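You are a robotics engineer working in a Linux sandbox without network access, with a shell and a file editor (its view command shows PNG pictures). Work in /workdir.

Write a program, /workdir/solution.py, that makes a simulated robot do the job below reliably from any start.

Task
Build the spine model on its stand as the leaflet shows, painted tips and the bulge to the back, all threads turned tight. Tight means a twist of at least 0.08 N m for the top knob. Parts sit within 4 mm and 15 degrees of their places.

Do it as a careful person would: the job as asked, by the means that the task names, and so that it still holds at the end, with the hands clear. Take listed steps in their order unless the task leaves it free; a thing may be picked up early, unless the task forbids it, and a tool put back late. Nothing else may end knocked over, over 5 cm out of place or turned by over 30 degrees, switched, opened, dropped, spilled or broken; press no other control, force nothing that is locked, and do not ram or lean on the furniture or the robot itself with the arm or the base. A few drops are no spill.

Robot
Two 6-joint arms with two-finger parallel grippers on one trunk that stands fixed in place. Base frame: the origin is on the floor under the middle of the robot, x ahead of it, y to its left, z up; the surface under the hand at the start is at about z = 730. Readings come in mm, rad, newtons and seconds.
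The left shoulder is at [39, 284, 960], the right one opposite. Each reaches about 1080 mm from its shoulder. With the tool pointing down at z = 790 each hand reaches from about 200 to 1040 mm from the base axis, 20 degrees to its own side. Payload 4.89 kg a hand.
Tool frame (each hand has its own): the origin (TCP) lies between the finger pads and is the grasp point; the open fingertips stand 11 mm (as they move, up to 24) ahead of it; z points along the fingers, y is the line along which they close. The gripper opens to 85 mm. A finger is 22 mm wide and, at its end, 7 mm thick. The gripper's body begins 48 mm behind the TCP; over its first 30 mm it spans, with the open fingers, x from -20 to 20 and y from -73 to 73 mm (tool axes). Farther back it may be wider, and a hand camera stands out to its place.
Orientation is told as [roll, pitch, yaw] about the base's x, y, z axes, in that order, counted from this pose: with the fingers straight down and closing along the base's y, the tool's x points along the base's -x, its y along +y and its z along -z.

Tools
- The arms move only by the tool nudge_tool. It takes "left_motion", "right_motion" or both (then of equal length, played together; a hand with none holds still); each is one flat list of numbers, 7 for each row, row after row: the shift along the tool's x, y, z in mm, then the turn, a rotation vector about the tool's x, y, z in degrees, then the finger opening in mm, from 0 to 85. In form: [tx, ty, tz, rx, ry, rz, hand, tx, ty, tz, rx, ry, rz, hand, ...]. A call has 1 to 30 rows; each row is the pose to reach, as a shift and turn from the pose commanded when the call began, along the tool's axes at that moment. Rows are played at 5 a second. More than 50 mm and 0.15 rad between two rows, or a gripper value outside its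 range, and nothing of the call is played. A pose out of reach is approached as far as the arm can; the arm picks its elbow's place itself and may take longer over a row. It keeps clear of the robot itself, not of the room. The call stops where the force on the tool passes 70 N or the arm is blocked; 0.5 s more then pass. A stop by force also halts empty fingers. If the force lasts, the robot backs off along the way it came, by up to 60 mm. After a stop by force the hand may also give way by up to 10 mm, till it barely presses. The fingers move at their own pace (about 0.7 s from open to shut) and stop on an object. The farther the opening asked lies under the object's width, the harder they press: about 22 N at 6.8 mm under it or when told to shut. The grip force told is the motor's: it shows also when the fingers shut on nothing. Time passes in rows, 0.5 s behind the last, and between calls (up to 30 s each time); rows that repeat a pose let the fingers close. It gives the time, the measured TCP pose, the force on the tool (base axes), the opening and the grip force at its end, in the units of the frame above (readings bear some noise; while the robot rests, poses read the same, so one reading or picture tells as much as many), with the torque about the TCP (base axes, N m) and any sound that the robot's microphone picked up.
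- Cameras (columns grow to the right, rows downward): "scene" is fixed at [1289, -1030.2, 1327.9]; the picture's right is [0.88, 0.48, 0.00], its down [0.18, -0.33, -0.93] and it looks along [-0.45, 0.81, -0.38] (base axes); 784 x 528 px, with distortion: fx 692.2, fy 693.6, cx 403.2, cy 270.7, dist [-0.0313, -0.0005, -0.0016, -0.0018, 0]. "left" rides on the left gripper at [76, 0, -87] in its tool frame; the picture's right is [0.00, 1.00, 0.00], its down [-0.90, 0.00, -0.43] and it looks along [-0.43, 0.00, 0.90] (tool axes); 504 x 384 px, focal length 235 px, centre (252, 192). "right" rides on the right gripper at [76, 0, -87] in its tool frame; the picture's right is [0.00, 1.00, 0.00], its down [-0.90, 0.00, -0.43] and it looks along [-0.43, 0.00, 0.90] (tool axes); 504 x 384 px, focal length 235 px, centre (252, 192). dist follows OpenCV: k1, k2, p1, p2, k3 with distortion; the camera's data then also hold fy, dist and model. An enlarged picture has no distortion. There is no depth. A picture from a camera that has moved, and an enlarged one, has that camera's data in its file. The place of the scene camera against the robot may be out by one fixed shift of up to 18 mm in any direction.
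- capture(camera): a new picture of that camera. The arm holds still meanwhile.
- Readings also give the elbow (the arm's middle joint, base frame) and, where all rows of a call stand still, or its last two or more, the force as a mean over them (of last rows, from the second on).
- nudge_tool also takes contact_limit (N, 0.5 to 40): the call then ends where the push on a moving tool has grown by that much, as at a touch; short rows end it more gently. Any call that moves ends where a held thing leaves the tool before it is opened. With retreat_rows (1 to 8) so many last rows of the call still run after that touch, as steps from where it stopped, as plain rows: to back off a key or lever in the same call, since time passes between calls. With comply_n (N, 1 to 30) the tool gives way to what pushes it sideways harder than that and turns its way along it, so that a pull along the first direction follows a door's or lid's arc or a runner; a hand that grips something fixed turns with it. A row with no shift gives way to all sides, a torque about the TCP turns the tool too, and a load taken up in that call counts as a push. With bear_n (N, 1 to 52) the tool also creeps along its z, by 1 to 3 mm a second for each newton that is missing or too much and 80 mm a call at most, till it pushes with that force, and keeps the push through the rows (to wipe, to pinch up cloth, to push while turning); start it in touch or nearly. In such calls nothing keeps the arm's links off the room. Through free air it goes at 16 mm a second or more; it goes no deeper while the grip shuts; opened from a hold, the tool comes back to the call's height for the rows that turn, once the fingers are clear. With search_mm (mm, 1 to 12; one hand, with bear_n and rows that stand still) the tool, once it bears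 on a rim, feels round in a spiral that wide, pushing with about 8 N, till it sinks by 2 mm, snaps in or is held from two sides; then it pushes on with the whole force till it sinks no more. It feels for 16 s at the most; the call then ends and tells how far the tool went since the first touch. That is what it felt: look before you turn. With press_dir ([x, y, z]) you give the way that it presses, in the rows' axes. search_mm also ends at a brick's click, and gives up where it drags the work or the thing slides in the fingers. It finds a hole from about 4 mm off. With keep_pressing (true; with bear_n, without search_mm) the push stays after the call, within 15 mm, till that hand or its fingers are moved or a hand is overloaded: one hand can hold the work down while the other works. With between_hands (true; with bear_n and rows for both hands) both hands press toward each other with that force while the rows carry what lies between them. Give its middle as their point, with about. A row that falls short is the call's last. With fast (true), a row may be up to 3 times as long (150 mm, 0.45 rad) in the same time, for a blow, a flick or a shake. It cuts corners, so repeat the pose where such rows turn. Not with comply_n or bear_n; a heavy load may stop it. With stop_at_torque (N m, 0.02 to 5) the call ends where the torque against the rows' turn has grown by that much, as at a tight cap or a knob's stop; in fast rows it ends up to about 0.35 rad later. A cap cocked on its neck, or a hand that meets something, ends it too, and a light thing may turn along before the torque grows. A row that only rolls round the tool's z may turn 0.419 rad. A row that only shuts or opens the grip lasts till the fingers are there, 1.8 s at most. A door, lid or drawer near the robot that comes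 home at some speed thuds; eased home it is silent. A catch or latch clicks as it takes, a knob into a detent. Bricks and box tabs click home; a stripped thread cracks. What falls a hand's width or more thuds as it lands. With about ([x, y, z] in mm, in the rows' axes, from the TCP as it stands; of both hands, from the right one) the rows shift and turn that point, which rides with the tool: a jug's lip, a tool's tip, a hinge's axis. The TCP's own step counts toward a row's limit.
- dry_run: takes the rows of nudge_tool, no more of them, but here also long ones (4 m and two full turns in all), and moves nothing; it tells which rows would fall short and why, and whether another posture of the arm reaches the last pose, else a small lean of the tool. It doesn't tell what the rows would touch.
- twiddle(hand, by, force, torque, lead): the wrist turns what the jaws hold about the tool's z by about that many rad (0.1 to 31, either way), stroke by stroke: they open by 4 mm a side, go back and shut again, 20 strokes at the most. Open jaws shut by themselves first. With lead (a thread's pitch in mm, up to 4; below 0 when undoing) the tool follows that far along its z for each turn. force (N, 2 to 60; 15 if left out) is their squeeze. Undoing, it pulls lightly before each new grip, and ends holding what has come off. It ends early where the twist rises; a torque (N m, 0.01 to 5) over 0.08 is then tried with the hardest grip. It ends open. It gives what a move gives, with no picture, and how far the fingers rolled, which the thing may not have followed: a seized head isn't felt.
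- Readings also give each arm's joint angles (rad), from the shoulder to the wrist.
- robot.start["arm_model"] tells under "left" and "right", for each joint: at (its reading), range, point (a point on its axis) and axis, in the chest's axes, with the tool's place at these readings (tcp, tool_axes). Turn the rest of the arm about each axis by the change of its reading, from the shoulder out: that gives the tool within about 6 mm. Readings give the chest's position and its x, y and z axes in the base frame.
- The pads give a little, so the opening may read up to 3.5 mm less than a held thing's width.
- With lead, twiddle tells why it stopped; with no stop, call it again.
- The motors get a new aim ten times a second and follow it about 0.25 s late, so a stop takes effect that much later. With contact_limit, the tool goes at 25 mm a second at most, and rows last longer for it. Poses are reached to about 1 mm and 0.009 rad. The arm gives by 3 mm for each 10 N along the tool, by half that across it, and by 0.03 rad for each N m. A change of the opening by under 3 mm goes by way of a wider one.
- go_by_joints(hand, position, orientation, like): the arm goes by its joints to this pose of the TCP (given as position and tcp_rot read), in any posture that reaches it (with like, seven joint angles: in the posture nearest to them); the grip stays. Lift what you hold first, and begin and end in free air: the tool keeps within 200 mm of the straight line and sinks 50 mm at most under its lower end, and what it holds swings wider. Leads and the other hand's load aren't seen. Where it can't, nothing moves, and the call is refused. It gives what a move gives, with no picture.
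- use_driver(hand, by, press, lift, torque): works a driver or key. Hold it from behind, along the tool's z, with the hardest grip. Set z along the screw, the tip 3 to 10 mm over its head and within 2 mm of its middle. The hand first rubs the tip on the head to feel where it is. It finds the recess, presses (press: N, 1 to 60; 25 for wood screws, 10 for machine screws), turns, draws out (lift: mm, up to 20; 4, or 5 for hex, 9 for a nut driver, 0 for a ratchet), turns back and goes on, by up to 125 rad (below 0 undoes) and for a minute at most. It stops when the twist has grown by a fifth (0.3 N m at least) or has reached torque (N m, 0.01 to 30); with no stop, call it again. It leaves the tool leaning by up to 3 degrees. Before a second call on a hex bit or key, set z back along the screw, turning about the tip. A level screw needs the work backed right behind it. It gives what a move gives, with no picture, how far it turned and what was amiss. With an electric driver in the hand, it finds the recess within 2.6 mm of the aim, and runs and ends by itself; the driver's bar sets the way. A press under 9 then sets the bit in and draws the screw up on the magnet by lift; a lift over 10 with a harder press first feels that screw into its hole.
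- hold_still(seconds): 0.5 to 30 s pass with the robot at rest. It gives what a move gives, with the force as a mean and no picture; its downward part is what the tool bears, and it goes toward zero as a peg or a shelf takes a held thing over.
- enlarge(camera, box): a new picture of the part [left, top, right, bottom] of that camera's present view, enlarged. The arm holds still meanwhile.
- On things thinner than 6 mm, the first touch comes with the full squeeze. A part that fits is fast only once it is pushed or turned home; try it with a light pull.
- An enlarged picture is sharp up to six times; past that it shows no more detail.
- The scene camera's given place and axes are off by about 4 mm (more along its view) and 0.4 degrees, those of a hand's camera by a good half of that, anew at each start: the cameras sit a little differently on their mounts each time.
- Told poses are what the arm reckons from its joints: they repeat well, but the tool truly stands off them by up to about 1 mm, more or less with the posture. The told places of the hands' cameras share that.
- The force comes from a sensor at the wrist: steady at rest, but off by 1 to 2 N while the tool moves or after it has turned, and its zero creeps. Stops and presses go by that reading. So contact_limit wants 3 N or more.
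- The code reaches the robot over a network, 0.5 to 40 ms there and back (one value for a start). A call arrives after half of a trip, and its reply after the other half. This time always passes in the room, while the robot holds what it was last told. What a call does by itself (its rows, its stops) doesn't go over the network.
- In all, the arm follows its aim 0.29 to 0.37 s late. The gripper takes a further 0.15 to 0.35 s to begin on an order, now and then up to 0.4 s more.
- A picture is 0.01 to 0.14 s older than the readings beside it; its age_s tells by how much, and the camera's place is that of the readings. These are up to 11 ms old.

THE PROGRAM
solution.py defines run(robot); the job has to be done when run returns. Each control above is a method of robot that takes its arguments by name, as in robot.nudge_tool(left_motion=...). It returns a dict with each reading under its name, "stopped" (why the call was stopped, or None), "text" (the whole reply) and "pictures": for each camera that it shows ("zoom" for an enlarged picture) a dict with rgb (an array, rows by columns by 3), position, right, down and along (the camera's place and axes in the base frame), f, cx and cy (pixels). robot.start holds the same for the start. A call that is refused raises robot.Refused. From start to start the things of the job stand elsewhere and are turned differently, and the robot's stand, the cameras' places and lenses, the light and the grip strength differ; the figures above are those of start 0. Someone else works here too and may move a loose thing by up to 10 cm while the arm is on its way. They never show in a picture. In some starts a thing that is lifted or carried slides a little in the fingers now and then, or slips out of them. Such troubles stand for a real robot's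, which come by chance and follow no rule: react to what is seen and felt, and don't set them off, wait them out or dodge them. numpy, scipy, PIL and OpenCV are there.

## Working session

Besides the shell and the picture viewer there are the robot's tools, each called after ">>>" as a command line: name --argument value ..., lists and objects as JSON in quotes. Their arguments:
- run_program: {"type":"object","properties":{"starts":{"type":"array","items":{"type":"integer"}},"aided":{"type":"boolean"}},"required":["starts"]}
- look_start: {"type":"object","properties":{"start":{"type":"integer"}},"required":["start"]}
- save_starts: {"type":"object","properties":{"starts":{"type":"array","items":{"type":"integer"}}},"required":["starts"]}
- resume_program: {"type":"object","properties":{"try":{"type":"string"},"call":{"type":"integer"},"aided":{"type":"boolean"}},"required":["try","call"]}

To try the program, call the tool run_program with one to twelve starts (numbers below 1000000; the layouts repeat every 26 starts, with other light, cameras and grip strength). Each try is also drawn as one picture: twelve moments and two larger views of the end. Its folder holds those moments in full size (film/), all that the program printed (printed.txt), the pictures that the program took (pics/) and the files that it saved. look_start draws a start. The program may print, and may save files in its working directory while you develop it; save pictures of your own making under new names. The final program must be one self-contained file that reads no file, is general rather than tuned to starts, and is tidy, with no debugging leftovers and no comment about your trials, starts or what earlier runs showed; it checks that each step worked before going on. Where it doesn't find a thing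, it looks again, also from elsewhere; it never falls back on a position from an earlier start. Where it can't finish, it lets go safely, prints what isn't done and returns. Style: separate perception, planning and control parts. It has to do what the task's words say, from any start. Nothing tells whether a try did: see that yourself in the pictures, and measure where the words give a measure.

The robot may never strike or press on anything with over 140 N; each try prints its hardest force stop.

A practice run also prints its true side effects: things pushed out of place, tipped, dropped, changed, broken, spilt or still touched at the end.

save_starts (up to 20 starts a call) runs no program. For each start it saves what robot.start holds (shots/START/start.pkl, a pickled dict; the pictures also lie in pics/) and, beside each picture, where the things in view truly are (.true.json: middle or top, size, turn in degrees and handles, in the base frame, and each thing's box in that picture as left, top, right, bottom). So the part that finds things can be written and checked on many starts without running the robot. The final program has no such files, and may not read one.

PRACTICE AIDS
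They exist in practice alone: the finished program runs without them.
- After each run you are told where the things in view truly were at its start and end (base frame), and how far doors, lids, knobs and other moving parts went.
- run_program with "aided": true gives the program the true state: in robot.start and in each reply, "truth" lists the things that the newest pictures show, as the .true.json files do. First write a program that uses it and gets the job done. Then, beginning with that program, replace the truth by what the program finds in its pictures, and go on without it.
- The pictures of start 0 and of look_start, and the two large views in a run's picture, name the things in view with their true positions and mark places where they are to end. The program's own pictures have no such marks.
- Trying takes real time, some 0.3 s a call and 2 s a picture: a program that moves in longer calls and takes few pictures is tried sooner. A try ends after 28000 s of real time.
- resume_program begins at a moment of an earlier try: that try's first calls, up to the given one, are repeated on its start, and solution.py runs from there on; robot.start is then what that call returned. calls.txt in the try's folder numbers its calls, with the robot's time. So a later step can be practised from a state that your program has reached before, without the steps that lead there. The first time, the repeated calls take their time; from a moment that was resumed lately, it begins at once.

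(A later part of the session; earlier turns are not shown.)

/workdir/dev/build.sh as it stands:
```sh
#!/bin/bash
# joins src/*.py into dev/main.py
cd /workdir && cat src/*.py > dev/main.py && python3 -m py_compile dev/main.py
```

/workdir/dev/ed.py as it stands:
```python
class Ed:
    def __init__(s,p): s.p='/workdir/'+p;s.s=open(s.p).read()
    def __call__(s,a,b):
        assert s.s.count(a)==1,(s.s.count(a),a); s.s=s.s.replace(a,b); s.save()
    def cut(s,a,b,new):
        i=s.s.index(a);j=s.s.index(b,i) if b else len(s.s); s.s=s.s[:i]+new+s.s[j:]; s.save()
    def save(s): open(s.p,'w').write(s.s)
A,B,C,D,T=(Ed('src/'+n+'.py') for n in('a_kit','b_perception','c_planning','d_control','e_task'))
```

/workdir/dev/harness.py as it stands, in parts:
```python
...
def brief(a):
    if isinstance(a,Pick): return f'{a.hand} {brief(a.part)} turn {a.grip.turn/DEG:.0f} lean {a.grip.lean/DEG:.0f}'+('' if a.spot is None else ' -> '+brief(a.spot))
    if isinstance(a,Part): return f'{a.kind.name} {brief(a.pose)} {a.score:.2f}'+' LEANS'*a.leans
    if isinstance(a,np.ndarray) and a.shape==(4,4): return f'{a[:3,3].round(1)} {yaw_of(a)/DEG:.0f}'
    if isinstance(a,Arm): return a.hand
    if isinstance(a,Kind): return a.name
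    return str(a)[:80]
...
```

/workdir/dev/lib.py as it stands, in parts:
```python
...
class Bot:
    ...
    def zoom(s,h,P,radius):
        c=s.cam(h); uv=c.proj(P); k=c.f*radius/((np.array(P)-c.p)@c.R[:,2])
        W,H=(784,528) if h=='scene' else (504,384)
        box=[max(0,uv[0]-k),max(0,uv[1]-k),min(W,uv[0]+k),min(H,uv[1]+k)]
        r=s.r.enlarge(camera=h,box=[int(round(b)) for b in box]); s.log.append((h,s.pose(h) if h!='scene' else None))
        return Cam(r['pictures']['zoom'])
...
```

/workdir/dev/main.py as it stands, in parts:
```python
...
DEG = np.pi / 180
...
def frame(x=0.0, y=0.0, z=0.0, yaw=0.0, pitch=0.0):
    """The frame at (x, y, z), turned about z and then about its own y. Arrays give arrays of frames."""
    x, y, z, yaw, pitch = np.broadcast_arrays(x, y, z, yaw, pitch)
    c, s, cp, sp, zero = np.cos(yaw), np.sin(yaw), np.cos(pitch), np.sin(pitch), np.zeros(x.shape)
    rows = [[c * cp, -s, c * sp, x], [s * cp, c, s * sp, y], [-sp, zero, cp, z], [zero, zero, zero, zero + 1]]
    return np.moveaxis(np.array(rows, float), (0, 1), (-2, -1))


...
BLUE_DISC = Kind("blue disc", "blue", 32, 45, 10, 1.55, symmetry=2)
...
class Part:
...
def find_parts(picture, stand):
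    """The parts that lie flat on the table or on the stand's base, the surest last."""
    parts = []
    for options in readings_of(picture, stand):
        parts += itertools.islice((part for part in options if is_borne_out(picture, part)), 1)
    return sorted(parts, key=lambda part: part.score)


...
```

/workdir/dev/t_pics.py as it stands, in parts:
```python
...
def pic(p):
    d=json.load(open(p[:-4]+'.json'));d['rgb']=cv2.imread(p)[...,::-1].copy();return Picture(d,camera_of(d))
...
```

View /workdir/runs/046_start5219/film.png

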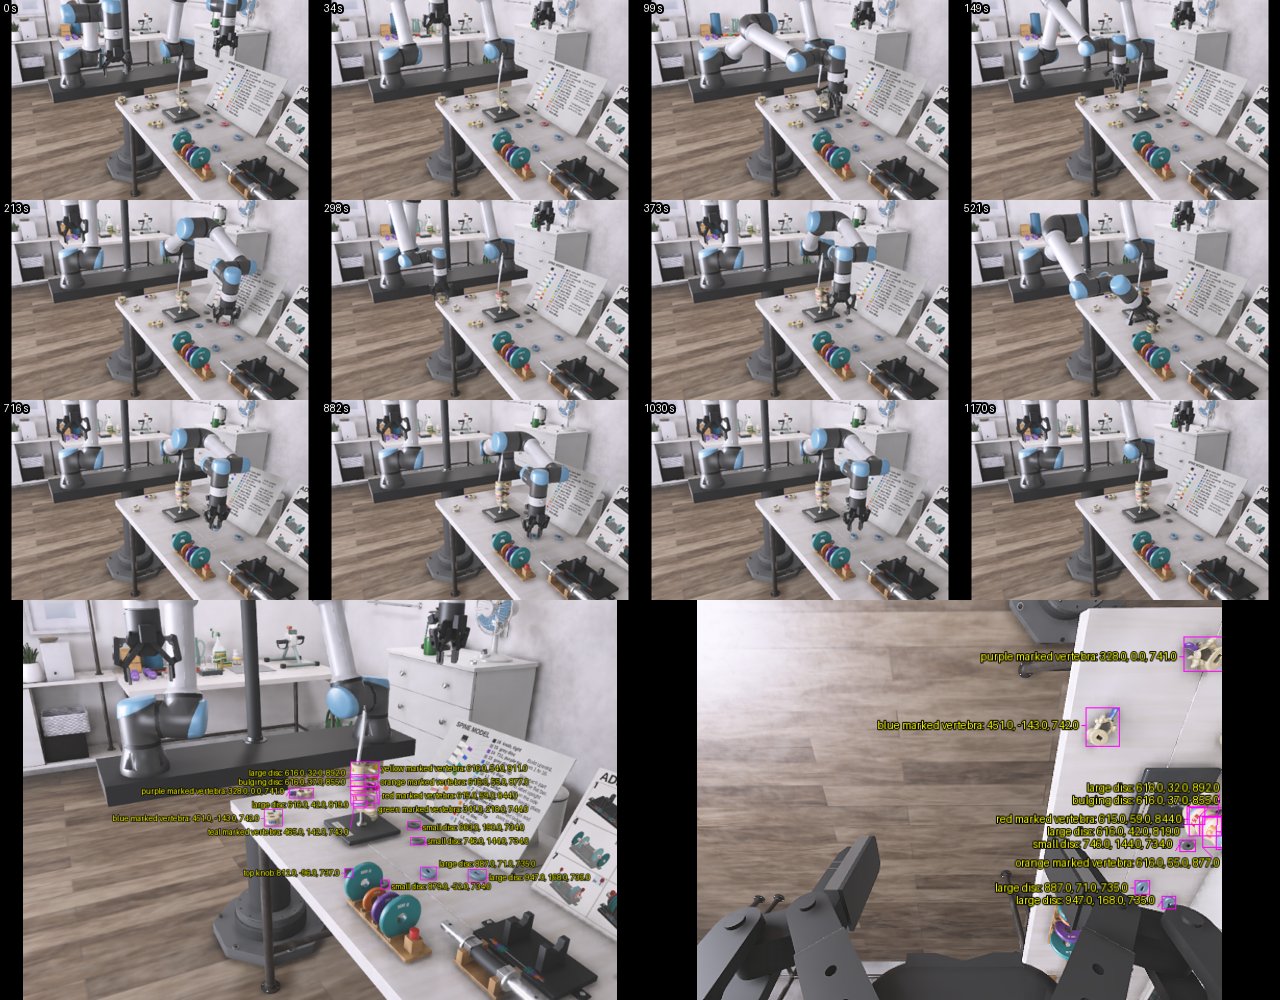

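```bash
cd /workdir && cat src/c_planning.py
```

```text
# ======================================================================================================
# Planning
# ======================================================================================================

# ---- The robot's body, as spheres (x, y, z, radius) --------------------------------------------------

ARM_BASE = np.array([60.0, -420.0, 960.0])      # of the right arm; the left one is its mirror image
UPPER_ARM, FOREARM, WRIST_OFFSET, WRIST_LINK, WRIST_TO_TOOL = 425.0, 392.0, 134.0, 100.0, 242.0
WIDE_OPEN = 85.0
SURVEY_Z = 1150.0


def parked(hand):
    return frame(450, 430 * SIDE[hand], SURVEY_Z) @ FINGERS_DOWN


def dot(a, b):
    return (a * b).sum(-1)


@dataclass
class Posture:
    """What an arm does to reach each of some tool frames."""
    slack: np.ndarray       # how much farther it could stretch; below 0 where it cannot get there
    heading: np.ndarray     # the tool's heading, counted the way round that the last joint can turn
    spheres: np.ndarray


def posture(hand, tools):
    mirror, up = np.array([1, -SIDE[hand], 1]), np.array([0, 0, 1])
    tool_x, _, tool_z, tcp = np.moveaxis(tools[:, :3], -1, 0) * mirror
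    wrist = tcp - ARM_BASE - WRIST_TO_TOOL * tool_z
    radius = np.hypot(wrist[:, 0], wrist[:, 1])
    pan = np.arctan2(wrist[:, 1], wrist[:, 0]) - np.arcsin(WRIST_OFFSET / np.maximum(radius, WRIST_OFFSET))
    outward, across = np.moveaxis(frame(yaw=pan)[:, :3, :2], -1, 0)
    link = unit(np.cross(tool_z, across))
    end = wrist - WRIST_LINK * link - WRIST_OFFSET * across
    span = np.linalg.norm(end, axis=1)
    at_shoulder = np.arccos(np.clip((span ** 2 + UPPER_ARM ** 2 - FOREARM ** 2) / (2 * span * UPPER_ARM), -1, 1))
    lift = (np.arctan2(dot(end, outward), end[:, 2]) - at_shoulder)[:, None]
    elbow = UPPER_ARM * (np.sin(lift) * outward + np.cos(lift) * up)
    wrist_bend = np.arctan2(dot(np.cross(link, end - elbow), across), dot(link, end - elbow))
    roll = np.arctan2(dot(np.cross(tool_x, link), tool_z), -dot(link, tool_x))
    within_limits = (span > 175) & (radius > 270) & (np.abs(roll) < 2.9) & (np.abs(wrist_bend) < 2.65)
    rough_heading = (pan - roll) * mirror[1]

    balls = [(share * elbow + 138 * across, 75) for share in (0.6, 0.8, 1.0)] + [(elbow + 50 * across, 75)]
    balls += [(elbow + share * (end - elbow), 68) for share in np.arange(1, 8) / 7]
    balls += [(end + offset * across, 58) for offset in (55, 110)]
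    balls += [(wrist + offset * link, 58) for offset in (-105, -50, 10)]
    spheres = np.stack([np.insert((ARM_BASE + centre) * mirror, 3, size, 1) for centre, size in balls], 1)
    return Posture(np.where(within_limits, UPPER_ARM + FOREARM - 7 - span, -1.0),
                   rough_heading + wrap(yaw_of(tools) - rough_heading), spheres)


def pad_tip(opening):
    """How far the fingertips stand ahead of the TCP; they swing on links 57 mm long."""
    return OPEN_PAD_TIP + np.sqrt(57.2 ** 2 - (opening / 2 - 5.5) ** 2) - np.sqrt(57.2 ** 2 - 37.0 ** 2)


def gripper_spheres(opening):
    tip = pad_tip(opening)
    spheres = [[0, 0, z, 46] for z in (-135, -165, -195, -225, -255)]
    spheres += [[-42, 0, -107, 28], [81, 0, -102, 24], [52, 0, -113, 19]]       # side box, camera and its bracket
    spheres += [[0, y, -66, 21] for y in np.linspace(-52, 52, 7)]
    spheres += [[0, -40, -90, 24], [0, 40, -90, 24], [0, 0, -100, 38]]
    for side in (1, -1):
        spheres += [[x, side * (opening / 2 + 3.5), tip - z, 4.5] for x in (-7, 0, 7) for z in (4, 11, 19, 27)]
        spheres += [[0, side * (opening / 2 + y), tip - z, size] for y, z, size in ((10, 40, 14), (16, 58, 18))]
    return np.array(spheres, float)


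def placed(frames, spheres):
    centres = apply(frames, spheres[:, :3])
    return np.concatenate([centres, np.broadcast_to(spheres[:, 3:], centres.shape[:-1] + (1,))], -1)


# ---- What is in the way, as points -------------------------------------------------------------------

def box_points(low, high, spacing=4.0):
    axes = [np.linspace(a, b, int(np.ceil((b - a) / spacing)) + 1) for a, b in zip(low, high)]
    points = np.stack(np.meshgrid(*axes), -1).reshape(-1, 3)
    return points[(np.isclose(points, low) | np.isclose(points, high)).any(1)]


def part_points(kind, spacing=4.0):
    """Points all over a part, in its own frame."""
    rim = ring(kind.depth / 2, kind.width / 2, int(140 / spacing))
    points = [rim + [0, 0, z] for z in np.linspace(0, kind.height, int(kind.height / spacing) + 2)]
    points.append(rim[::2] / 2 + [0, 0, kind.height])
    if kind.is_vertebra:
        blocks = [([20, -19, 3], [43, 19, kind.height]), ([43, -3, 5], [63, 3, 19]),
                  ([22, -kind.span / 2, 13], [29, kind.span / 2, 22])]
        points += [box_points(low, high, spacing) for low, high in blocks]
    return np.concatenate(points)


def stand_points(stacked):
    """Points all over the stand and the parts on it, in the stand's frame."""
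    base = np.concatenate([box_points([-BASE[0], -BASE[1], -10], [*BASE, -3]), rectangle(*BASE, spacing=4)[0]])
    points = [apply(BASE_TOP, base), box_points([-8, -8, -330], [8, 8, -270])]
    points += [ring(half_x, half_y, 60) + [x, 0, z] for x, z, half_x, half_y in SACRUM]
    points += [apply(bar_frame(depth), ring(*np.add(BAR, 1), 6)) for depth in np.arange(0, seat_depth(0), 4)]
    points += [apply(on_bar(kind, seat_depth(step)), part_points(kind)) for step, kind in enumerate(LEAFLET[:stacked])]
    return np.concatenate(points)


def trunk_points():
    """Points on the beam that carries the arms, on its mast and on the shoulders."""
    blocks = [([-50, -560, 700], [165, 560, 800]), ([-20, -45, 800], [80, 45, 1500]),
              ([-15, -495, 800], [135, -345, 1035]), ([-15, 345, 800], [135, 495, 1035])]
    return np.concatenate([box_points(low, high, 15) for low, high in blocks])


def solid_under(points, cell=5.0):
    """Points all over the solid that lies under scattered points, with their gaps closed and a skin added."""
    heights = np.zeros((MAP_SIZE / cell).astype(int), np.float32)
    np.maximum.at(heights, tuple(((points[:, :2] - MAP_CORNER) / cell).astype(int).T), points[:, 2] - TABLE_Z)
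    heights = cv2.dilate(cv2.morphologyEx(heights, cv2.MORPH_CLOSE, disc_kernel(13)), disc_kernel(3))
    beside = cv2.erode(heights, disc_kernel(3))
    layers = []
    for z in np.arange(0, heights.max() + cell, cell):
        exposed = np.argwhere((heights > z) & (beside <= z + cell))
        layers.append(np.insert(MAP_CORNER + cell * (exposed + 0.5), 2, TABLE_Z + z + cell, 1))
    return np.concatenate(layers)


@dataclass
class Scene:
    """What is known of the workplace."""
    stand: np.ndarray = None
    table: np.ndarray = None                                    # its outline
    clutter: np.ndarray = field(default_factory=trunk_points)   # points on all that is not part of the kit
    loose: list = field(default_factory=list)                   # the parts that lie about
    overturned: set = field(default_factory=set)                # the kinds known to lie upside down
    fallen: set = field(default_factory=set)                    # and those that have slipped out of a hand
    failed_grips: list = field(default_factory=list)            # tool frames not to be tried again for this step
    stacked: int = 0

    @property
    def wanted(self):
        return LEAFLET[self.stacked]

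    def candidates(self):
        return [part for part in self.loose if part.kind is self.wanted]

    def stack_one(self):
        self.stacked += 1
        self.loose = [part for part in self.loose if part.kind in LEAFLET[self.stacked:]]
        self.failed_grips = []

    def map_clutter(self, points):
        things = standing_things(points, self.stand, self.loose)
        self.clutter = np.concatenate([trunk_points(), solid_under(np.concatenate([points[:0], *things]))])

    def note(self, part):
        """Takes in a part that was just seen, in place of what it contradicts. Gives it as it is now known."""
        if part.kind in self.overturned and part.quarters == UPRIGHT:
            part = part.turned_over()
        wanted = LEAFLET[self.stacked:].count(part.kind)
        if wanted:
            self.loose = [other for other in self.loose if distance(other.pose, part.pose) > 22
                          and (wanted > 1 or other.kind is not part.kind)] + [part]
        return part

    def has_failed(self, tool):
        return any(distance(tool, failed) < 6 and np.linalg.norm(turn_between(tool, failed)) < 20 * DEG
                   for failed in self.failed_grips)

    def forget(self, part):
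        self.loose = [other for other in self.loose if other is not part]

    def inside_table(self, points):
        return np.array([cv2.pointPolygonTest(self.table, (float(x), float(y)), True) for x, y in points[:, :2]])

    def obstacles(self, without=(), with_stand=True):
        points = [self.clutter]
        points += [apply(part.pose, part_points(part.kind)) for part in self.loose if part not in without]
        if with_stand:
            points.append(apply(self.stand, stand_points(self.stacked)))
        return cKDTree(np.concatenate(points), balanced_tree=False, compact_nodes=False)


# ---- Free space and routes through it ----------------------------------------------------------------

NEAR_MARGIN = 2.0
TRAVEL_MARGIN = 14.0
STANCE_SCALE = np.array([1, 1, 1, 170, 260])    # about how far the hand's parts move for each unit


class Space:
    """Where one arm may be, with given spheres on its tool, while the other arm is parked.

    Spheres and obstacles are drawn generously; a leeway takes some of that back.
    """

    def __init__(self, hand, obstacles, tool_spheres, leeway=0.0):
        other = HANDS[1 - HANDS.index(hand)]
        self.hand, self.obstacles, self.tool_spheres, self.leeway = hand, obstacles, tool_spheres, leeway
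        self.other_arm = np.concatenate([posture(other, parked(other)[None]).spheres[0],
                                         placed(parked(other), np.array([[15, 0, -70, 105], [0, 0, -200, 80]]))])

    def gaps(self, tools):
        """For each tool frame and each sphere of the arm: the room around it, up to the margin for travel."""
        arm = posture(self.hand, tools)
        spheres = np.concatenate([arm.spheres, placed(tools, self.tool_spheres)], 1)
        gaps = np.full(spheres.shape[:2], -np.inf)
        centres, radii = spheres[arm.slack >= 0, :, :3], spheres[0, :, 3]
        room = centres[..., 2] - (TABLE_Z - NEAR_MARGIN)
        for group in (radii < 10, (radii >= 10) & (radii < 30), radii >= 30):
            limit = radii[group].max(initial=0) + TRAVEL_MARGIN
            nearest = self.obstacles.query(centres[:, group], distance_upper_bound=limit)[0]
            room[:, group] = np.minimum(room[:, group], nearest + np.minimum(self.leeway, radii[group] - 1.5))
        large = radii >= 10
        to_other = np.linalg.norm(centres[:, large, None] - self.other_arm[:, :3], axis=-1) - self.other_arm[:, 3]
        room[:, large] = np.minimum(room[:, large], to_other.min(-1) - 25)
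        gaps[arm.slack >= 0] = np.minimum(room - radii, TRAVEL_MARGIN)
        return gaps

    def is_free(self, tools, margin=NEAR_MARGIN):
        return (self.gaps(tools) >= margin).all(1) if len(tools) else np.zeros(0, bool)

    def can_come_to(self, poses, grip):
        """For each pose of a part: whether the hand can come into a grip on it, and lift it."""
        tools = poses @ grip.hold
        free = posture(self.hand, tools).slack >= 0
        for stage in [grip.backed_off(tools)] + [raised(tools, height) for height in np.linspace(0, HOVER, 4)]:
            free[free] = self.is_free(stage[free])
        return free

    def stances(self, tools):
        stances = stance_of(tools)
        stances[:, 3] = posture(self.hand, tools).heading
        return stances

    def waypoints(self, ends, spread, generator):
        """Free stances scattered about the line between two, and about its ends."""
        share = np.clip(generator.uniform(-0.3, 1.3, (400, 1)), 0, 1)
        scatter = generator.normal(size=(400, 5)) * generator.uniform(0.1, 1, (400, 1)) * spread / STANCE_SCALE
        stances = ends[0] + share * (ends[1] - ends[0]) + scatter + [0, 0, spread / 4, 0, 0]
        stances[:, 2] = np.minimum(stances[:, 2], SURVEY_Z + 30)
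        stances[:, 4] = np.clip(stances[:, 4], min(0, *ends[:, 4]), max(THREADING_LEAN, *ends[:, 4]))
        tools = tool_frame(stances)
        return self.stances(tools[self.is_free(tools, TRAVEL_MARGIN)])

    def route(self, start, goal, allowed=None):
        """Tool frames that lead from one to another by straight steps in stance, or None.

        Takes the shortest way through scattered waypoints, striking out steps as they prove blocked.
        `allowed` tells which positions may serve as waypoints.
        """
        ends = self.stances(np.array([start, goal]))
        room_at_ends, generator = self.gaps(np.array([start, goal])), np.random.default_rng(0)
        room_at_ends[np.isinf(room_at_ends)] = 0.0
        for spread in (0, 120, 250, 400):
            between = self.waypoints(ends, spread, generator) if spread else ends[:0]
            if allowed is not None and len(between):
                between = between[allowed(between[:, :3])]
            nodes = np.concatenate([ends, between[:90]])
            lengths = np.linalg.norm((nodes[:, None] - nodes) * STANCE_SCALE, axis=-1)
            costs, passed = lengths + 40, set()
            for _ in range(400):
                came_from = dijkstra(costs, indices=1, return_predecessors=True)[1]
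                if came_from[0] < 0:
                    break
                way = [0]
                while way[-1] != 1:
                    way.append(came_from[way[-1]])
                for a, b in set(zip(way, way[1:])) - passed:
                    needed = room_at_ends[[end for end in (a, b) if end < 2]].min(0, initial=TRAVEL_MARGIN) - 1
                    steps = tool_frame(np.linspace(nodes[a], nodes[b], int(lengths[a, b] / 12) + 3)[1:-1])
                    if not all((self.gaps(some) >= needed).all() for some in (steps[::5], steps)):
                        costs[a, b] = costs[b, a] = np.inf
                        break
                    passed.add((a, b))
                else:
                    return nodes[way]
        return None


# ---- Grips -------------------------------------------------------------------------------------------

HOVER = 45.0                # from how high the hand comes straight down on a part
ABOVE_STUD = 22.0           # and from how high with a part on the stud
THREADING_LEAN = 40 * DEG   # leaves the bar room to pass in front of the gripper


@dataclass(frozen=True)
class Grip:
    """A grip by the sides of a part's round body, or of its tip, told for the part as it rests in one way."""
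    kind: Kind
    turn: float             # the tool's heading against the part's
    lean: float
    quarters: int = UPRIGHT
    by_tip: bool = False

    @property
    def width(self):
        if self.by_tip:
            return TIP_WIDTH
        length = self.kind.height if self.quarters == ON_FRONT else self.kind.depth
        half = float(np.hypot(self.kind.width * np.cos(self.turn), length * np.sin(self.turn))) / 2
        bulge = BULGE_AT * abs(np.sin(self.turn)) + BULGE_RADIUS if self.kind is PINK_DISC else 0.0
        return half + max(half, bulge)

    @property
    def opening(self):
        return self.width + 14

    @property
    def awkwardness(self):
        return 3 * abs(self.lean) + 6 * self.by_tip + (0 if self.kind is KNOB else 3 * abs(np.sin(2 * self.turn)))

    @property
    def hold(self):
        """The tool's frame in the part's: pads just clear of the table and centred on the part's side.

        On a part that stands on its front, they also stay clear of any arms and of the face they point to.
        """
        kind = self.kind
        clearance = 2.0 if self.quarters != UPRIGHT else 3.5 if kind is KNOB else 1.0
        lean, toward = abs(self.lean) + 1e-6, 1 if self.lean >= 0 else -1
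        if self.quarters == ON_FRONT and self.lean:
            corner = min(-8.0, kind.height / 2 - 2 - 2 * PAD_HALF_WIDTH * np.cos(lean))
        else:
            rise = kind.height / 2 - clearance
            behind = rise * np.tan(lean)
            corner = (behind - min(rise / np.tan(lean), 2 * PAD_HALF_WIDTH / np.cos(lean) - behind)) / 2
        resting = kind.resting(self.quarters)
        place = point_in(resting, TIP_AT[0] + 4)[0] if self.by_tip else 0.0
        lowest_corner = frame(place, yaw=self.turn) @ tool_frame([toward * corner, 0, clearance, 0, self.lean])
        return inverse(resting) @ lowest_corner @ frame(-toward * PAD_HALF_WIDTH, 0, -pad_tip(self.width))

    def backed_off(self, tools, by=HOVER):
        """Where the open hand comes from and goes to."""
        return tools @ frame(z=-by) if self.quarters == ON_FRONT else raised(tools, by)

    def spheres(self, loaded=False):
        """The gripper about to take the part, or with the part in it."""
        if not loaded:
            return gripper_spheres(self.opening)
        load = np.insert(apply(inverse(self.hold), part_points(self.kind, 14)), 3, 3.0, 1)
        return np.concatenate([gripper_spheres(self.width), load])


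def fitting_grips(kind, hand, scene):
    """The grips in which a hand can put an upright part on the stand."""
    if kind is KNOB:
        stroke = plan_stroke(hand, scene)
        return [] if stroke is None else [Grip(kind, turn * 30 * DEG, stroke.lean) for turn in range(12)]
    if not can_thread(hand, scene):
        return []
    return [Grip(kind, turn * np.pi, THREADING_LEAN) for turn in range(kind.symmetry)]


def righting_grips(kind, quarters):
    """The grips in which a fallen part can be set down a quarter turn nearer to upright."""
    lean = 45 * DEG if quarters == ON_FRONT else -45 * DEG
    return [Grip(kind, 0.0, lean, ON_FRONT), Grip(kind, np.pi, -lean, ON_FRONT)]


def onward_grips(kind, quarters, hand, scene):
    return fitting_grips(kind, hand, scene) if quarters == UPRIGHT else righting_grips(kind, quarters)


def shifting_grips(part):
    """The grips in which a part can be moved across the table; none meets a bulge or a vertebra's arms."""
    kind = part.kind
    if part.quarters == ON_FRONT:
        by_faces = [Grip(kind, turn * DEG, 0.0, ON_FRONT) for turn in (90, 270) if kind is KNOB]
        return righting_grips(kind, ON_FRONT) + righting_grips(kind, UPSIDE_DOWN) + by_faces
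    turns = (-15, 0, 15) if kind.is_vertebra else (-30, 0, 30) if kind is PINK_DISC else range(0, 180, 30)
    grips = [Grip(kind, (turn + half) * DEG, lean * DEG, part.quarters)
             for lean in (0, 15, -15, 30, -30, 40, -40, 48) for turn in turns for half in (0, 180)]
    if not kind.is_vertebra:
        return grips
    by_tip = [Grip(kind, turn, 0.0, part.quarters, by_tip=True) for turn in (0.0, np.pi)]
    return [grip for grip in grips if grip.hold[0, 2] > -np.sin(32 * DEG)] + by_tip


def stretching_grips(part):
    """Finely graded grips for a small part at the end of an arm's reach."""
    if part.kind.is_vertebra or part.quarters == ON_FRONT:
        return []
    return [Grip(part.kind, turn * DEG, lean * DEG, part.quarters)
            for lean in (24, 36, 42, 48) for turn in range(0, 360, 4)]


def threading_pose(stand, kind, depth, turn=0.0):
    return stand @ on_bar(kind, depth) @ frame(yaw=turn) @ Grip(kind, 0.0, THREADING_LEAN).hold


def withdrawn(tool):
    """Where the open hand draws back to, off a part on the stand."""
    return tool @ frame(z=-45)


def slack_at_stand(hand, scene, tools, tool_spheres):
    """For each tool frame: the arm's reach to spare, or -1 where it is not free. The gripper may be at the stand."""
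    free = Space(hand, scene.obstacles(with_stand=False), tool_spheres).is_free(tools, 8)
    free &= Space(hand, scene.obstacles(), tool_spheres[:0]).is_free(tools, 8)
    return np.where(free, posture(hand, tools).slack, -1)


def can_thread(hand, scene):
    """Whether a hand can follow the next part all the way down the bar."""
    depths = np.linspace(-ABOVE_STUD, seat_depth(scene.stacked), 12)
    tools = [threading_pose(scene.stand, scene.wanted, depth) for depth in depths]
    spheres = Grip(scene.wanted, 0.0, THREADING_LEAN).spheres()
    return slack_at_stand(hand, scene, np.array(tools + [withdrawn(tools[-1])]), spheres).min() > 8


@dataclass
class Stroke:
    """How a hand swings about the stud to turn the knob clockwise."""
    lean: float
    heading: float          # at which it begins
    sweep: float

    def tool(self, stud, depth, turned=0.0):
        return frame(*stud) @ frame(z=-depth, yaw=self.heading - turned) @ Grip(KNOB, 0.0, self.lean).hold


def plan_stroke(hand, scene):
    """The most upright stroke that is long enough and well within a hand's reach, or None."""
    headings = np.arange(180, -180, -10) * DEG
    for sweep, lean in itertools.product((150, 90, 60), np.arange(0, 41, 10) * DEG):
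        tools = Stroke(lean, 0.0, 0.0).tool(point_in(scene.stand), -ABOVE_STUD, -headings)
        slack = slack_at_stand(hand, scene, tools, gripper_spheres(WIDE_OPEN))
        least = np.min([np.roll(slack, -ahead) for ahead in range(sweep // 10 + 1)], 0)
        if least.max() > 20:
            merit = np.where(least > 20, np.minimum(least, 60) - 5 * np.abs(headings - sweep * DEG / 2), -np.inf)
            return Stroke(lean, headings[merit.argmax()], sweep * DEG)
    return None


# ---- Looking, taking and setting down ----------------------------------------------------------------

VIEW_POINT = np.array([50.0, 0.0, 100.0])       # in the tool's frame: where the camera sees past the fingers
NOMINAL_EYE = np.array([76.0, 0.0, -87.0])
LEEWAYS = (0.0, 3.0, 7.0, 12.0, 20.0)


def plan_look(hand, scene, point, near, back_off=0.0):
    """A free tool frame, as like `near` as may be, from which the camera looks steeply down on a point."""
    heading, lean, farther = np.array(list(itertools.product(
        np.arange(0, 360, 15) * DEG, np.arange(-10, 50, 10) * DEG, (0, 60, 140)))).T
    seen_at = VIEW_POINT + np.outer(farther + back_off, unit(VIEW_POINT - NOMINAL_EYE))
    tools = frame(*point, heading, -lean) @ FINGERS_DOWN @ frame(*-seen_at.T)
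    obstacles = scene.obstacles()
    space = Space(hand, obstacles, gripper_spheres(WIDE_OPEN))
    sight_lines = point + unit(apply(tools, [NOMINAL_EYE]) - point) * np.arange(85, 180 + back_off, 15)[:, None]
    hidden = (obstacles.query(sight_lines, distance_upper_bound=30)[0] < 30).any(1)
    turn = np.abs(space.stances(tools)[:, 3] - space.stances(near[None])[0, 3])
    cost = turn + 4 * np.abs(lean) + farther / 50 + 8 * hidden
    free = space.is_free(tools, TRAVEL_MARGIN)
    return tools[free][cost[free].argmin()] if free.any() else None


def places_to_search(scene, first):
    """Points all over the table, those nearest to a given one first."""
    grid = np.mgrid[-675:676:150, -675:676:150, 0:1].reshape(3, -1).T + [*scene.stand[:2, 3], TABLE_Z]
    return sorted(grid[scene.inside_table(grid) > -20], key=lambda point: np.linalg.norm(point - first))


@dataclass
class Pick:
    hand: str
    part: Part
    grip: Grip
    leeway: float = 0.0
    spot: np.ndarray = None     # where to set the part down; None if it goes straight on the stand

    @property
    def tool(self):
        return self.part.pose @ self.grip.hold


def possible_picks(scene, part, hand, grips, leeway=0.0, without=()):
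    obstacles = scene.obstacles(without=(part, *without))
    return [Pick(hand, part, grip, leeway) for grip in grips if not scene.has_failed(part.pose @ grip.hold)
            and Space(hand, obstacles, grip.spheres(), leeway).can_come_to(part.pose[None], grip)[0]]


def updated_pick(scene, pick, part):
    """The same pick of a part that has been seen anew; None if it is no longer possible."""
    alike = part.pose @ frame(yaw=np.arange(part.kind.symmetry) * 2 * np.pi / part.kind.symmetry)
    part.pose = min(alike, key=lambda pose: np.linalg.norm(turn_between(pose, pick.part.pose)))
    if part.quarters != pick.part.quarters or (part.leans and not pick.part.leans):
        return None
    return replace(pick, part=part) if possible_picks(scene, part, pick.hand, [pick.grip], pick.leeway + 2) else None


def plan_spot(scene, pick, quarters, away_from=None):
    """A free pose on the table where a pick's hand can set its part down to rest in a given way, or None.

    There it lies ready for an onward grip; or, given points to be away from, just well away from those.
    """
    kind, obstacles = pick.part.kind, scene.obstacles(without=(pick.part,))
    grid = np.mgrid[-400:401:25, -400:401:25, 0:1].reshape(3, -1).T + [*scene.stand[:2, 3], TABLE_Z + 8]
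    inside, room = scene.inside_table(grid), obstacles.query(grid)[0] - (48 if kind.is_vertebra else 24)
    cost = np.linalg.norm(grid - pick.part.centre, axis=1) / 4 - 3 * np.minimum(room, 50) - np.minimum(inside, 160)
    usable = np.flatnonzero((inside > 70) & (room > 10))
    if away_from is None:
        onward = [(hand, grip) for hand in HANDS for grip in onward_grips(kind, quarters, hand, scene)]
    else:
        onward = [(pick.hand, pick.grip)]
        usable = usable[[all(np.linalg.norm(place - point) > 150 for point in away_from) for place in grid[usable]]]
    resting = kind.resting(quarters)
    resting = frame(x=-Part(kind, resting).centre[0]) @ resting
    for some in np.array_split(usable[np.argsort(cost[usable])], max(1, len(usable) // 12)):
        poses = frame(grid[some, :1], grid[some, 1:2], TABLE_Z, np.arange(0, 360, 20) * DEG).reshape(-1, 4, 4) @ resting
        poses = poses[is_roomy(obstacles, pick.hand, pick.grip, poses)]
        poses = poses[np.any([np.zeros(len(poses))] + [is_roomy(obstacles, *option, poses) for option in onward], 0)]
        if len(poses):
            turn = posture(pick.hand, poses @ pick.grip.hold).heading - posture(pick.hand, pick.tool[None]).heading
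            return poses[np.argmin(np.abs(turn) + 2 * np.abs(wrap(yaw_of(poses) - yaw_of(scene.stand))))]
    return None


def is_roomy(obstacles, hand, grip, poses):
    """For each pose of a part: whether a hand can grip it there with room and reach to spare."""
    spheres = grip.spheres()
    spheres[spheres[:, 3] >= 10, 3] += 6
    return Space(hand, obstacles, spheres).can_come_to(poses, grip) & (posture(hand, poses @ grip.hold).slack > 15)


def first_with_spot(scene, picks, quarters_back=0, away_from=None):
    """The easiest of some picks for which there is a spot to set the part down, or None."""
    for pick in sorted(picks, key=lambda option: effort(option) + option.grip.awkwardness)[:8]:
        pick.spot = plan_spot(scene, pick, pick.part.quarters - quarters_back, away_from)
        if pick.spot is not None:
            return pick
    return None


def shifting_picks(scene, parts, leeway, without=()):
    grips = {part: shifting_grips(part) + (stretching_grips(part) if leeway else []) for part in parts}
    return [pick for hand in HANDS for part in parts
            for pick in possible_picks(scene, part, hand, grips[part], leeway, without)]


def plan_onward(scene, parts, leeway):
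    """How one of some like parts can be taken to the stand, or else be righted or moved to a better spot."""
    kind, quarters = parts[0].kind, parts[0].quarters
    picks = [pick for hand in HANDS for grips in [onward_grips(kind, quarters, hand, scene)]
             for part in parts if not part.leans for pick in possible_picks(scene, part, hand, grips, leeway)]
    if picks and quarters == UPRIGHT:
        return min(picks, key=lambda pick: effort(pick) + abs(wrap(yaw_of(pick.tool) - yaw_of(scene.stand))))
    return first_with_spot(scene, picks, 1) or first_with_spot(scene, shifting_picks(scene, parts, leeway))


def blockers(scene, part, leeway):
    """The fewest neighbours that have to go before a part can be gripped; none if that would not help."""
    near = sorted((other for other in scene.loose if other is not part and distance(other.pose, part.pose) < 200),
                  key=lambda other: -distance(other.pose, part.pose))
    if not shifting_picks(scene, [part], leeway, without=near):
        return []
    for other in list(near):
        if shifting_picks(scene, [part], leeway, without=[each for each in near if each is not other]):
            near.remove(other)
    return near


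def plan_clearing(scene, parts, leeway):
    """How a neighbour that keeps the hands from one of some parts can be moved away."""
    options = (first_with_spot(scene, shifting_picks(scene, [other], leeway), away_from=[part.centre, other.centre])
               for part in parts for other in blockers(scene, part, leeway))
    return next(filter(None, options), None)


def plan_pick(scene):
    """The next pick on the way to putting the wanted part on the stand. None if there is no way."""
    parts = scene.candidates()
    options = (plan(scene, parts, leeway) for leeway in LEEWAYS for plan in (plan_onward, plan_clearing) if parts)
    return next(filter(None, options), None)


def effort(pick):
    """Grows as the arm nears the end of its reach, and as the hand turns round."""
    arm = posture(pick.hand, pick.tool[None])
    return max(0.0, 1 - arm.slack[0] / 40) + 0.2 * abs(arm.heading[0])
```

```bash
cd /workdir && cat dev/t_pics.py; cat runs/046_start5219/pics/324_zoom.json; cat dev/lib.py | head -40
```

```text
from harness import *
import json,glob,cv2
def pic(p):
    d=json.load(open(p[:-4]+'.json'));d['rgb']=cv2.imread(p)[...,::-1].copy();return Picture(d,camera_of(d))
if __name__=='__main__':
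    run=sys.argv[1]
    st=sorted(glob.glob(f'/workdir/runs/{run}/state*.pkl'),key=lambda s:int(s.split('state')[1][:-4]))[-1]
    sc=pickle.load(open(st,'rb'))[0]
    for p in sorted(glob.glob(f'/workdir/runs/{run}/pics/*zoom.png')):
        t0=time.time();ps=find_parts(pic(p),sc.stand)
        if any(x.leans for x in ps): print(p[-12:-9],f'{time.time()-t0:.1f}',[brief(x) for x in ps if x.leans])
{"position": [811.4, -116.9, 773.2], "right": [-0.9854, -0.1699, -0.0], "down": [-0.0705, 0.4089, 0.9099], "along": [-0.1545, 0.8967, -0.415], "f": 866.3, "cx": 261.2, "cy": 59.1, "age_s": 0.033}import numpy as np, cv2, json, pickle
from scipy.spatial.transform import Rotation as Rot
DOWN=np.diag([-1.,1,-1])
def unit(v): v=np.asarray(v,float); return v/np.linalg.norm(v)
def rotv(v): return Rot.from_rotvec(v).as_matrix()
def Rz(a): return rotv([0,0,a])
def Ry(a): return rotv([0,a,0])
def Rx(a): return rotv([a,0,0])
def T(R,p):
    M=np.eye(4);M[:3,:3]=R;M[:3,3]=p;return M
inv=np.linalg.inv
rad=np.radians; deg=np.degrees
def tool(az,tilt,flip=False):
    """tool pointing toward azimuth az (deg), tilted from down by tilt; camera below unless flip"""
    R=Rz(rad(az))@Ry(-rad(tilt))@DOWN
    return R@Rz(np.pi) if flip else R
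class Cam:
    def __init__(s,d,rgb=None):
        if isinstance(d,str):
            rgb=cv2.imread(d+'.png')[:,:,::-1].copy(); d=json.load(open(d+'.json'))
        s.rgb=d.get('rgb',rgb); s.p=np.array(d['position'],float)
        s.R=np.array([d['right'],d['down'],d['along']],float).T
        s.f=d['f'];s.c=np.array([d['cx'],d['cy']])-0.5
    def ray(s,uv):
        uv=np.asarray(uv,float); d=np.concatenate([(uv-s.c)/s.f,np.ones(uv.shape[:-1]+(1,))],-1)@s.R.T
        return d/np.linalg.norm(d,axis=-1,keepdims=True)
    def proj(s,P):
        q=(np.asarray(P,float)-s.p)@s.R; return q[...,:2]/q[...,2:]*s.f+s.c
    def plane(s,uv,p0,n=(0,0,1)):
        if np.isscalar(p0): p0=[0,0,p0]
        d=s.ray(uv);n=np.array(n,float); return s.p+d*(((np.array(p0)-s.p)@n)/(d@n))[...,None]
def ik(side,M,flip=False):
    s=1 if side=='right' else -1
    m=np.array([1,s,1.]); p=M[:3,3]*m-[60,-420,960]; z=M[:3,2]*m; x=M[:3,0]*m
    W=p-242*z; r=np.hypot(W[0],W[1])
    if r<140: return None
    q1=np.arctan2(W[1],W[0])-np.arcsin(134/r)
    u=np.array([np.cos(q1),np.sin(q1),0]);v=np.array([-u[1],u[0],0])
    w=unit(np.cross(z,v))*(-1 if flip else 1)
    q5=np.arctan2(np.cross(v,z)@-w,v@z)
```

```bash
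cd /workdir/dev && python3 - <<'EOF'
from t_pics import *
stand=frame(616,47,1074,90*DEG)
for p in sorted(glob.glob('/workdir/runs/046_start5219/pics/*zoom.png')):
    n=int(p[-12:-9])
    if n>=341: print(n,[brief(x) for x in find_parts(pic(p),stand) if x.kind is BLUE_DISC])
EOF
```

```text
341 ['blue disc [971.6  17.  730. ] 68 0.50']
357 ['blue disc [883.1  72.7 730. ] 80 0.50']
367 ['blue disc [943.1 167.5 730. ] 100 0.48', 'blue disc [980.4  69.8 730. ] 80 0.49']
371 ['blue disc [986.3  66.4 730. ] 80 0.51']
386 ['blue disc [886.9  69.2 730. ] 80 0.55']
401 ['blue disc [888.3  69.4 730. ] 79 0.55']
415 ['blue disc [887.8  69.5 730. ] 80 0.54']
430 ['blue disc [887.9  70.1 730. ] 80 0.54']
444 ['blue disc [888.2  69.6 730. ] 80 0.54']
459 ['blue disc [888.5  69.2 730. ] 79 0.54']
474 ['blue disc [887.5  70.  730. ] 80 0.55']
488 ['blue disc [887.6  69.4 730. ] 80 0.54']
503 ['blue disc [887.7  69.8 730. ] 80 0.54']
517 ['blue disc [888.8  69.1 730. ] 80 0.55']
532 ['blue disc [888.5  69.1 730. ] 80 0.54']
546 ['blue disc [888.2  69.7 730. ] 80 0.54']
561 ['blue disc [888.2  69.4 730. ] 80 0.54']
576 ['blue disc [887.2  69.8 730. ] 80 0.55']
590 ['blue disc [888.1  70.1 730. ] 80 0.54']
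604 ['blue disc [887.7  70.  730. ] 79 0.54']
619 ['blue disc [888.   69.3 730. ] 80 0.54']
633 ['blue disc [887.9  69.1 730. ] 80 0.54']
648 ['blue disc [887.3  69.8 730. ] 79 0.55']
662 ['blue disc [888.4  69.5 730. ] 80 0.54']
677 ['blue disc [886.8  69.8 730. ] 80 0.55']
```

```bash
cd /workdir/dev && python3 - <<'EOF'
from ed import *
C('''not to be tried again for this step
''','''not to be tried again for this step
    used_spots: list = field(default_factory=list)              # where parts have been set down in this step
''')
C('''        self.failed_grips = []
''','''        self.failed_grips, self.used_spots = [], []
''')
C('''    There it lies ready for an onward grip; or, given points to be away from, just well away from those.
''','''    There it lies ready for an onward grip; or, given points to be away from, just well away from those.
    A spot that has been used without getting the step done comes last.
''')
C('''    usable = np.flatnonzero((inside > 70) & (room > 10))
''','''    cost += 1000 * sum(np.linalg.norm(grid - spot, axis=1) < 30 for spot in scene.used_spots)
    usable = np.flatnonzero((inside > 70) & (room > 10))
''')
T('''        part, tool = Part(grip.kind, spot), spot @ grip.hold
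''','''        part, tool = Part(grip.kind, spot), spot @ grip.hold
        self.scene.used_spots.append(part.centre)
''')
EOF
cd .. && bash dev/build.sh && python3 dev/lint.py; cp dev/main.py solution.py; cp dev/main.py dev/final_v5.py
```

```text
unused def run 2074
0 []
```

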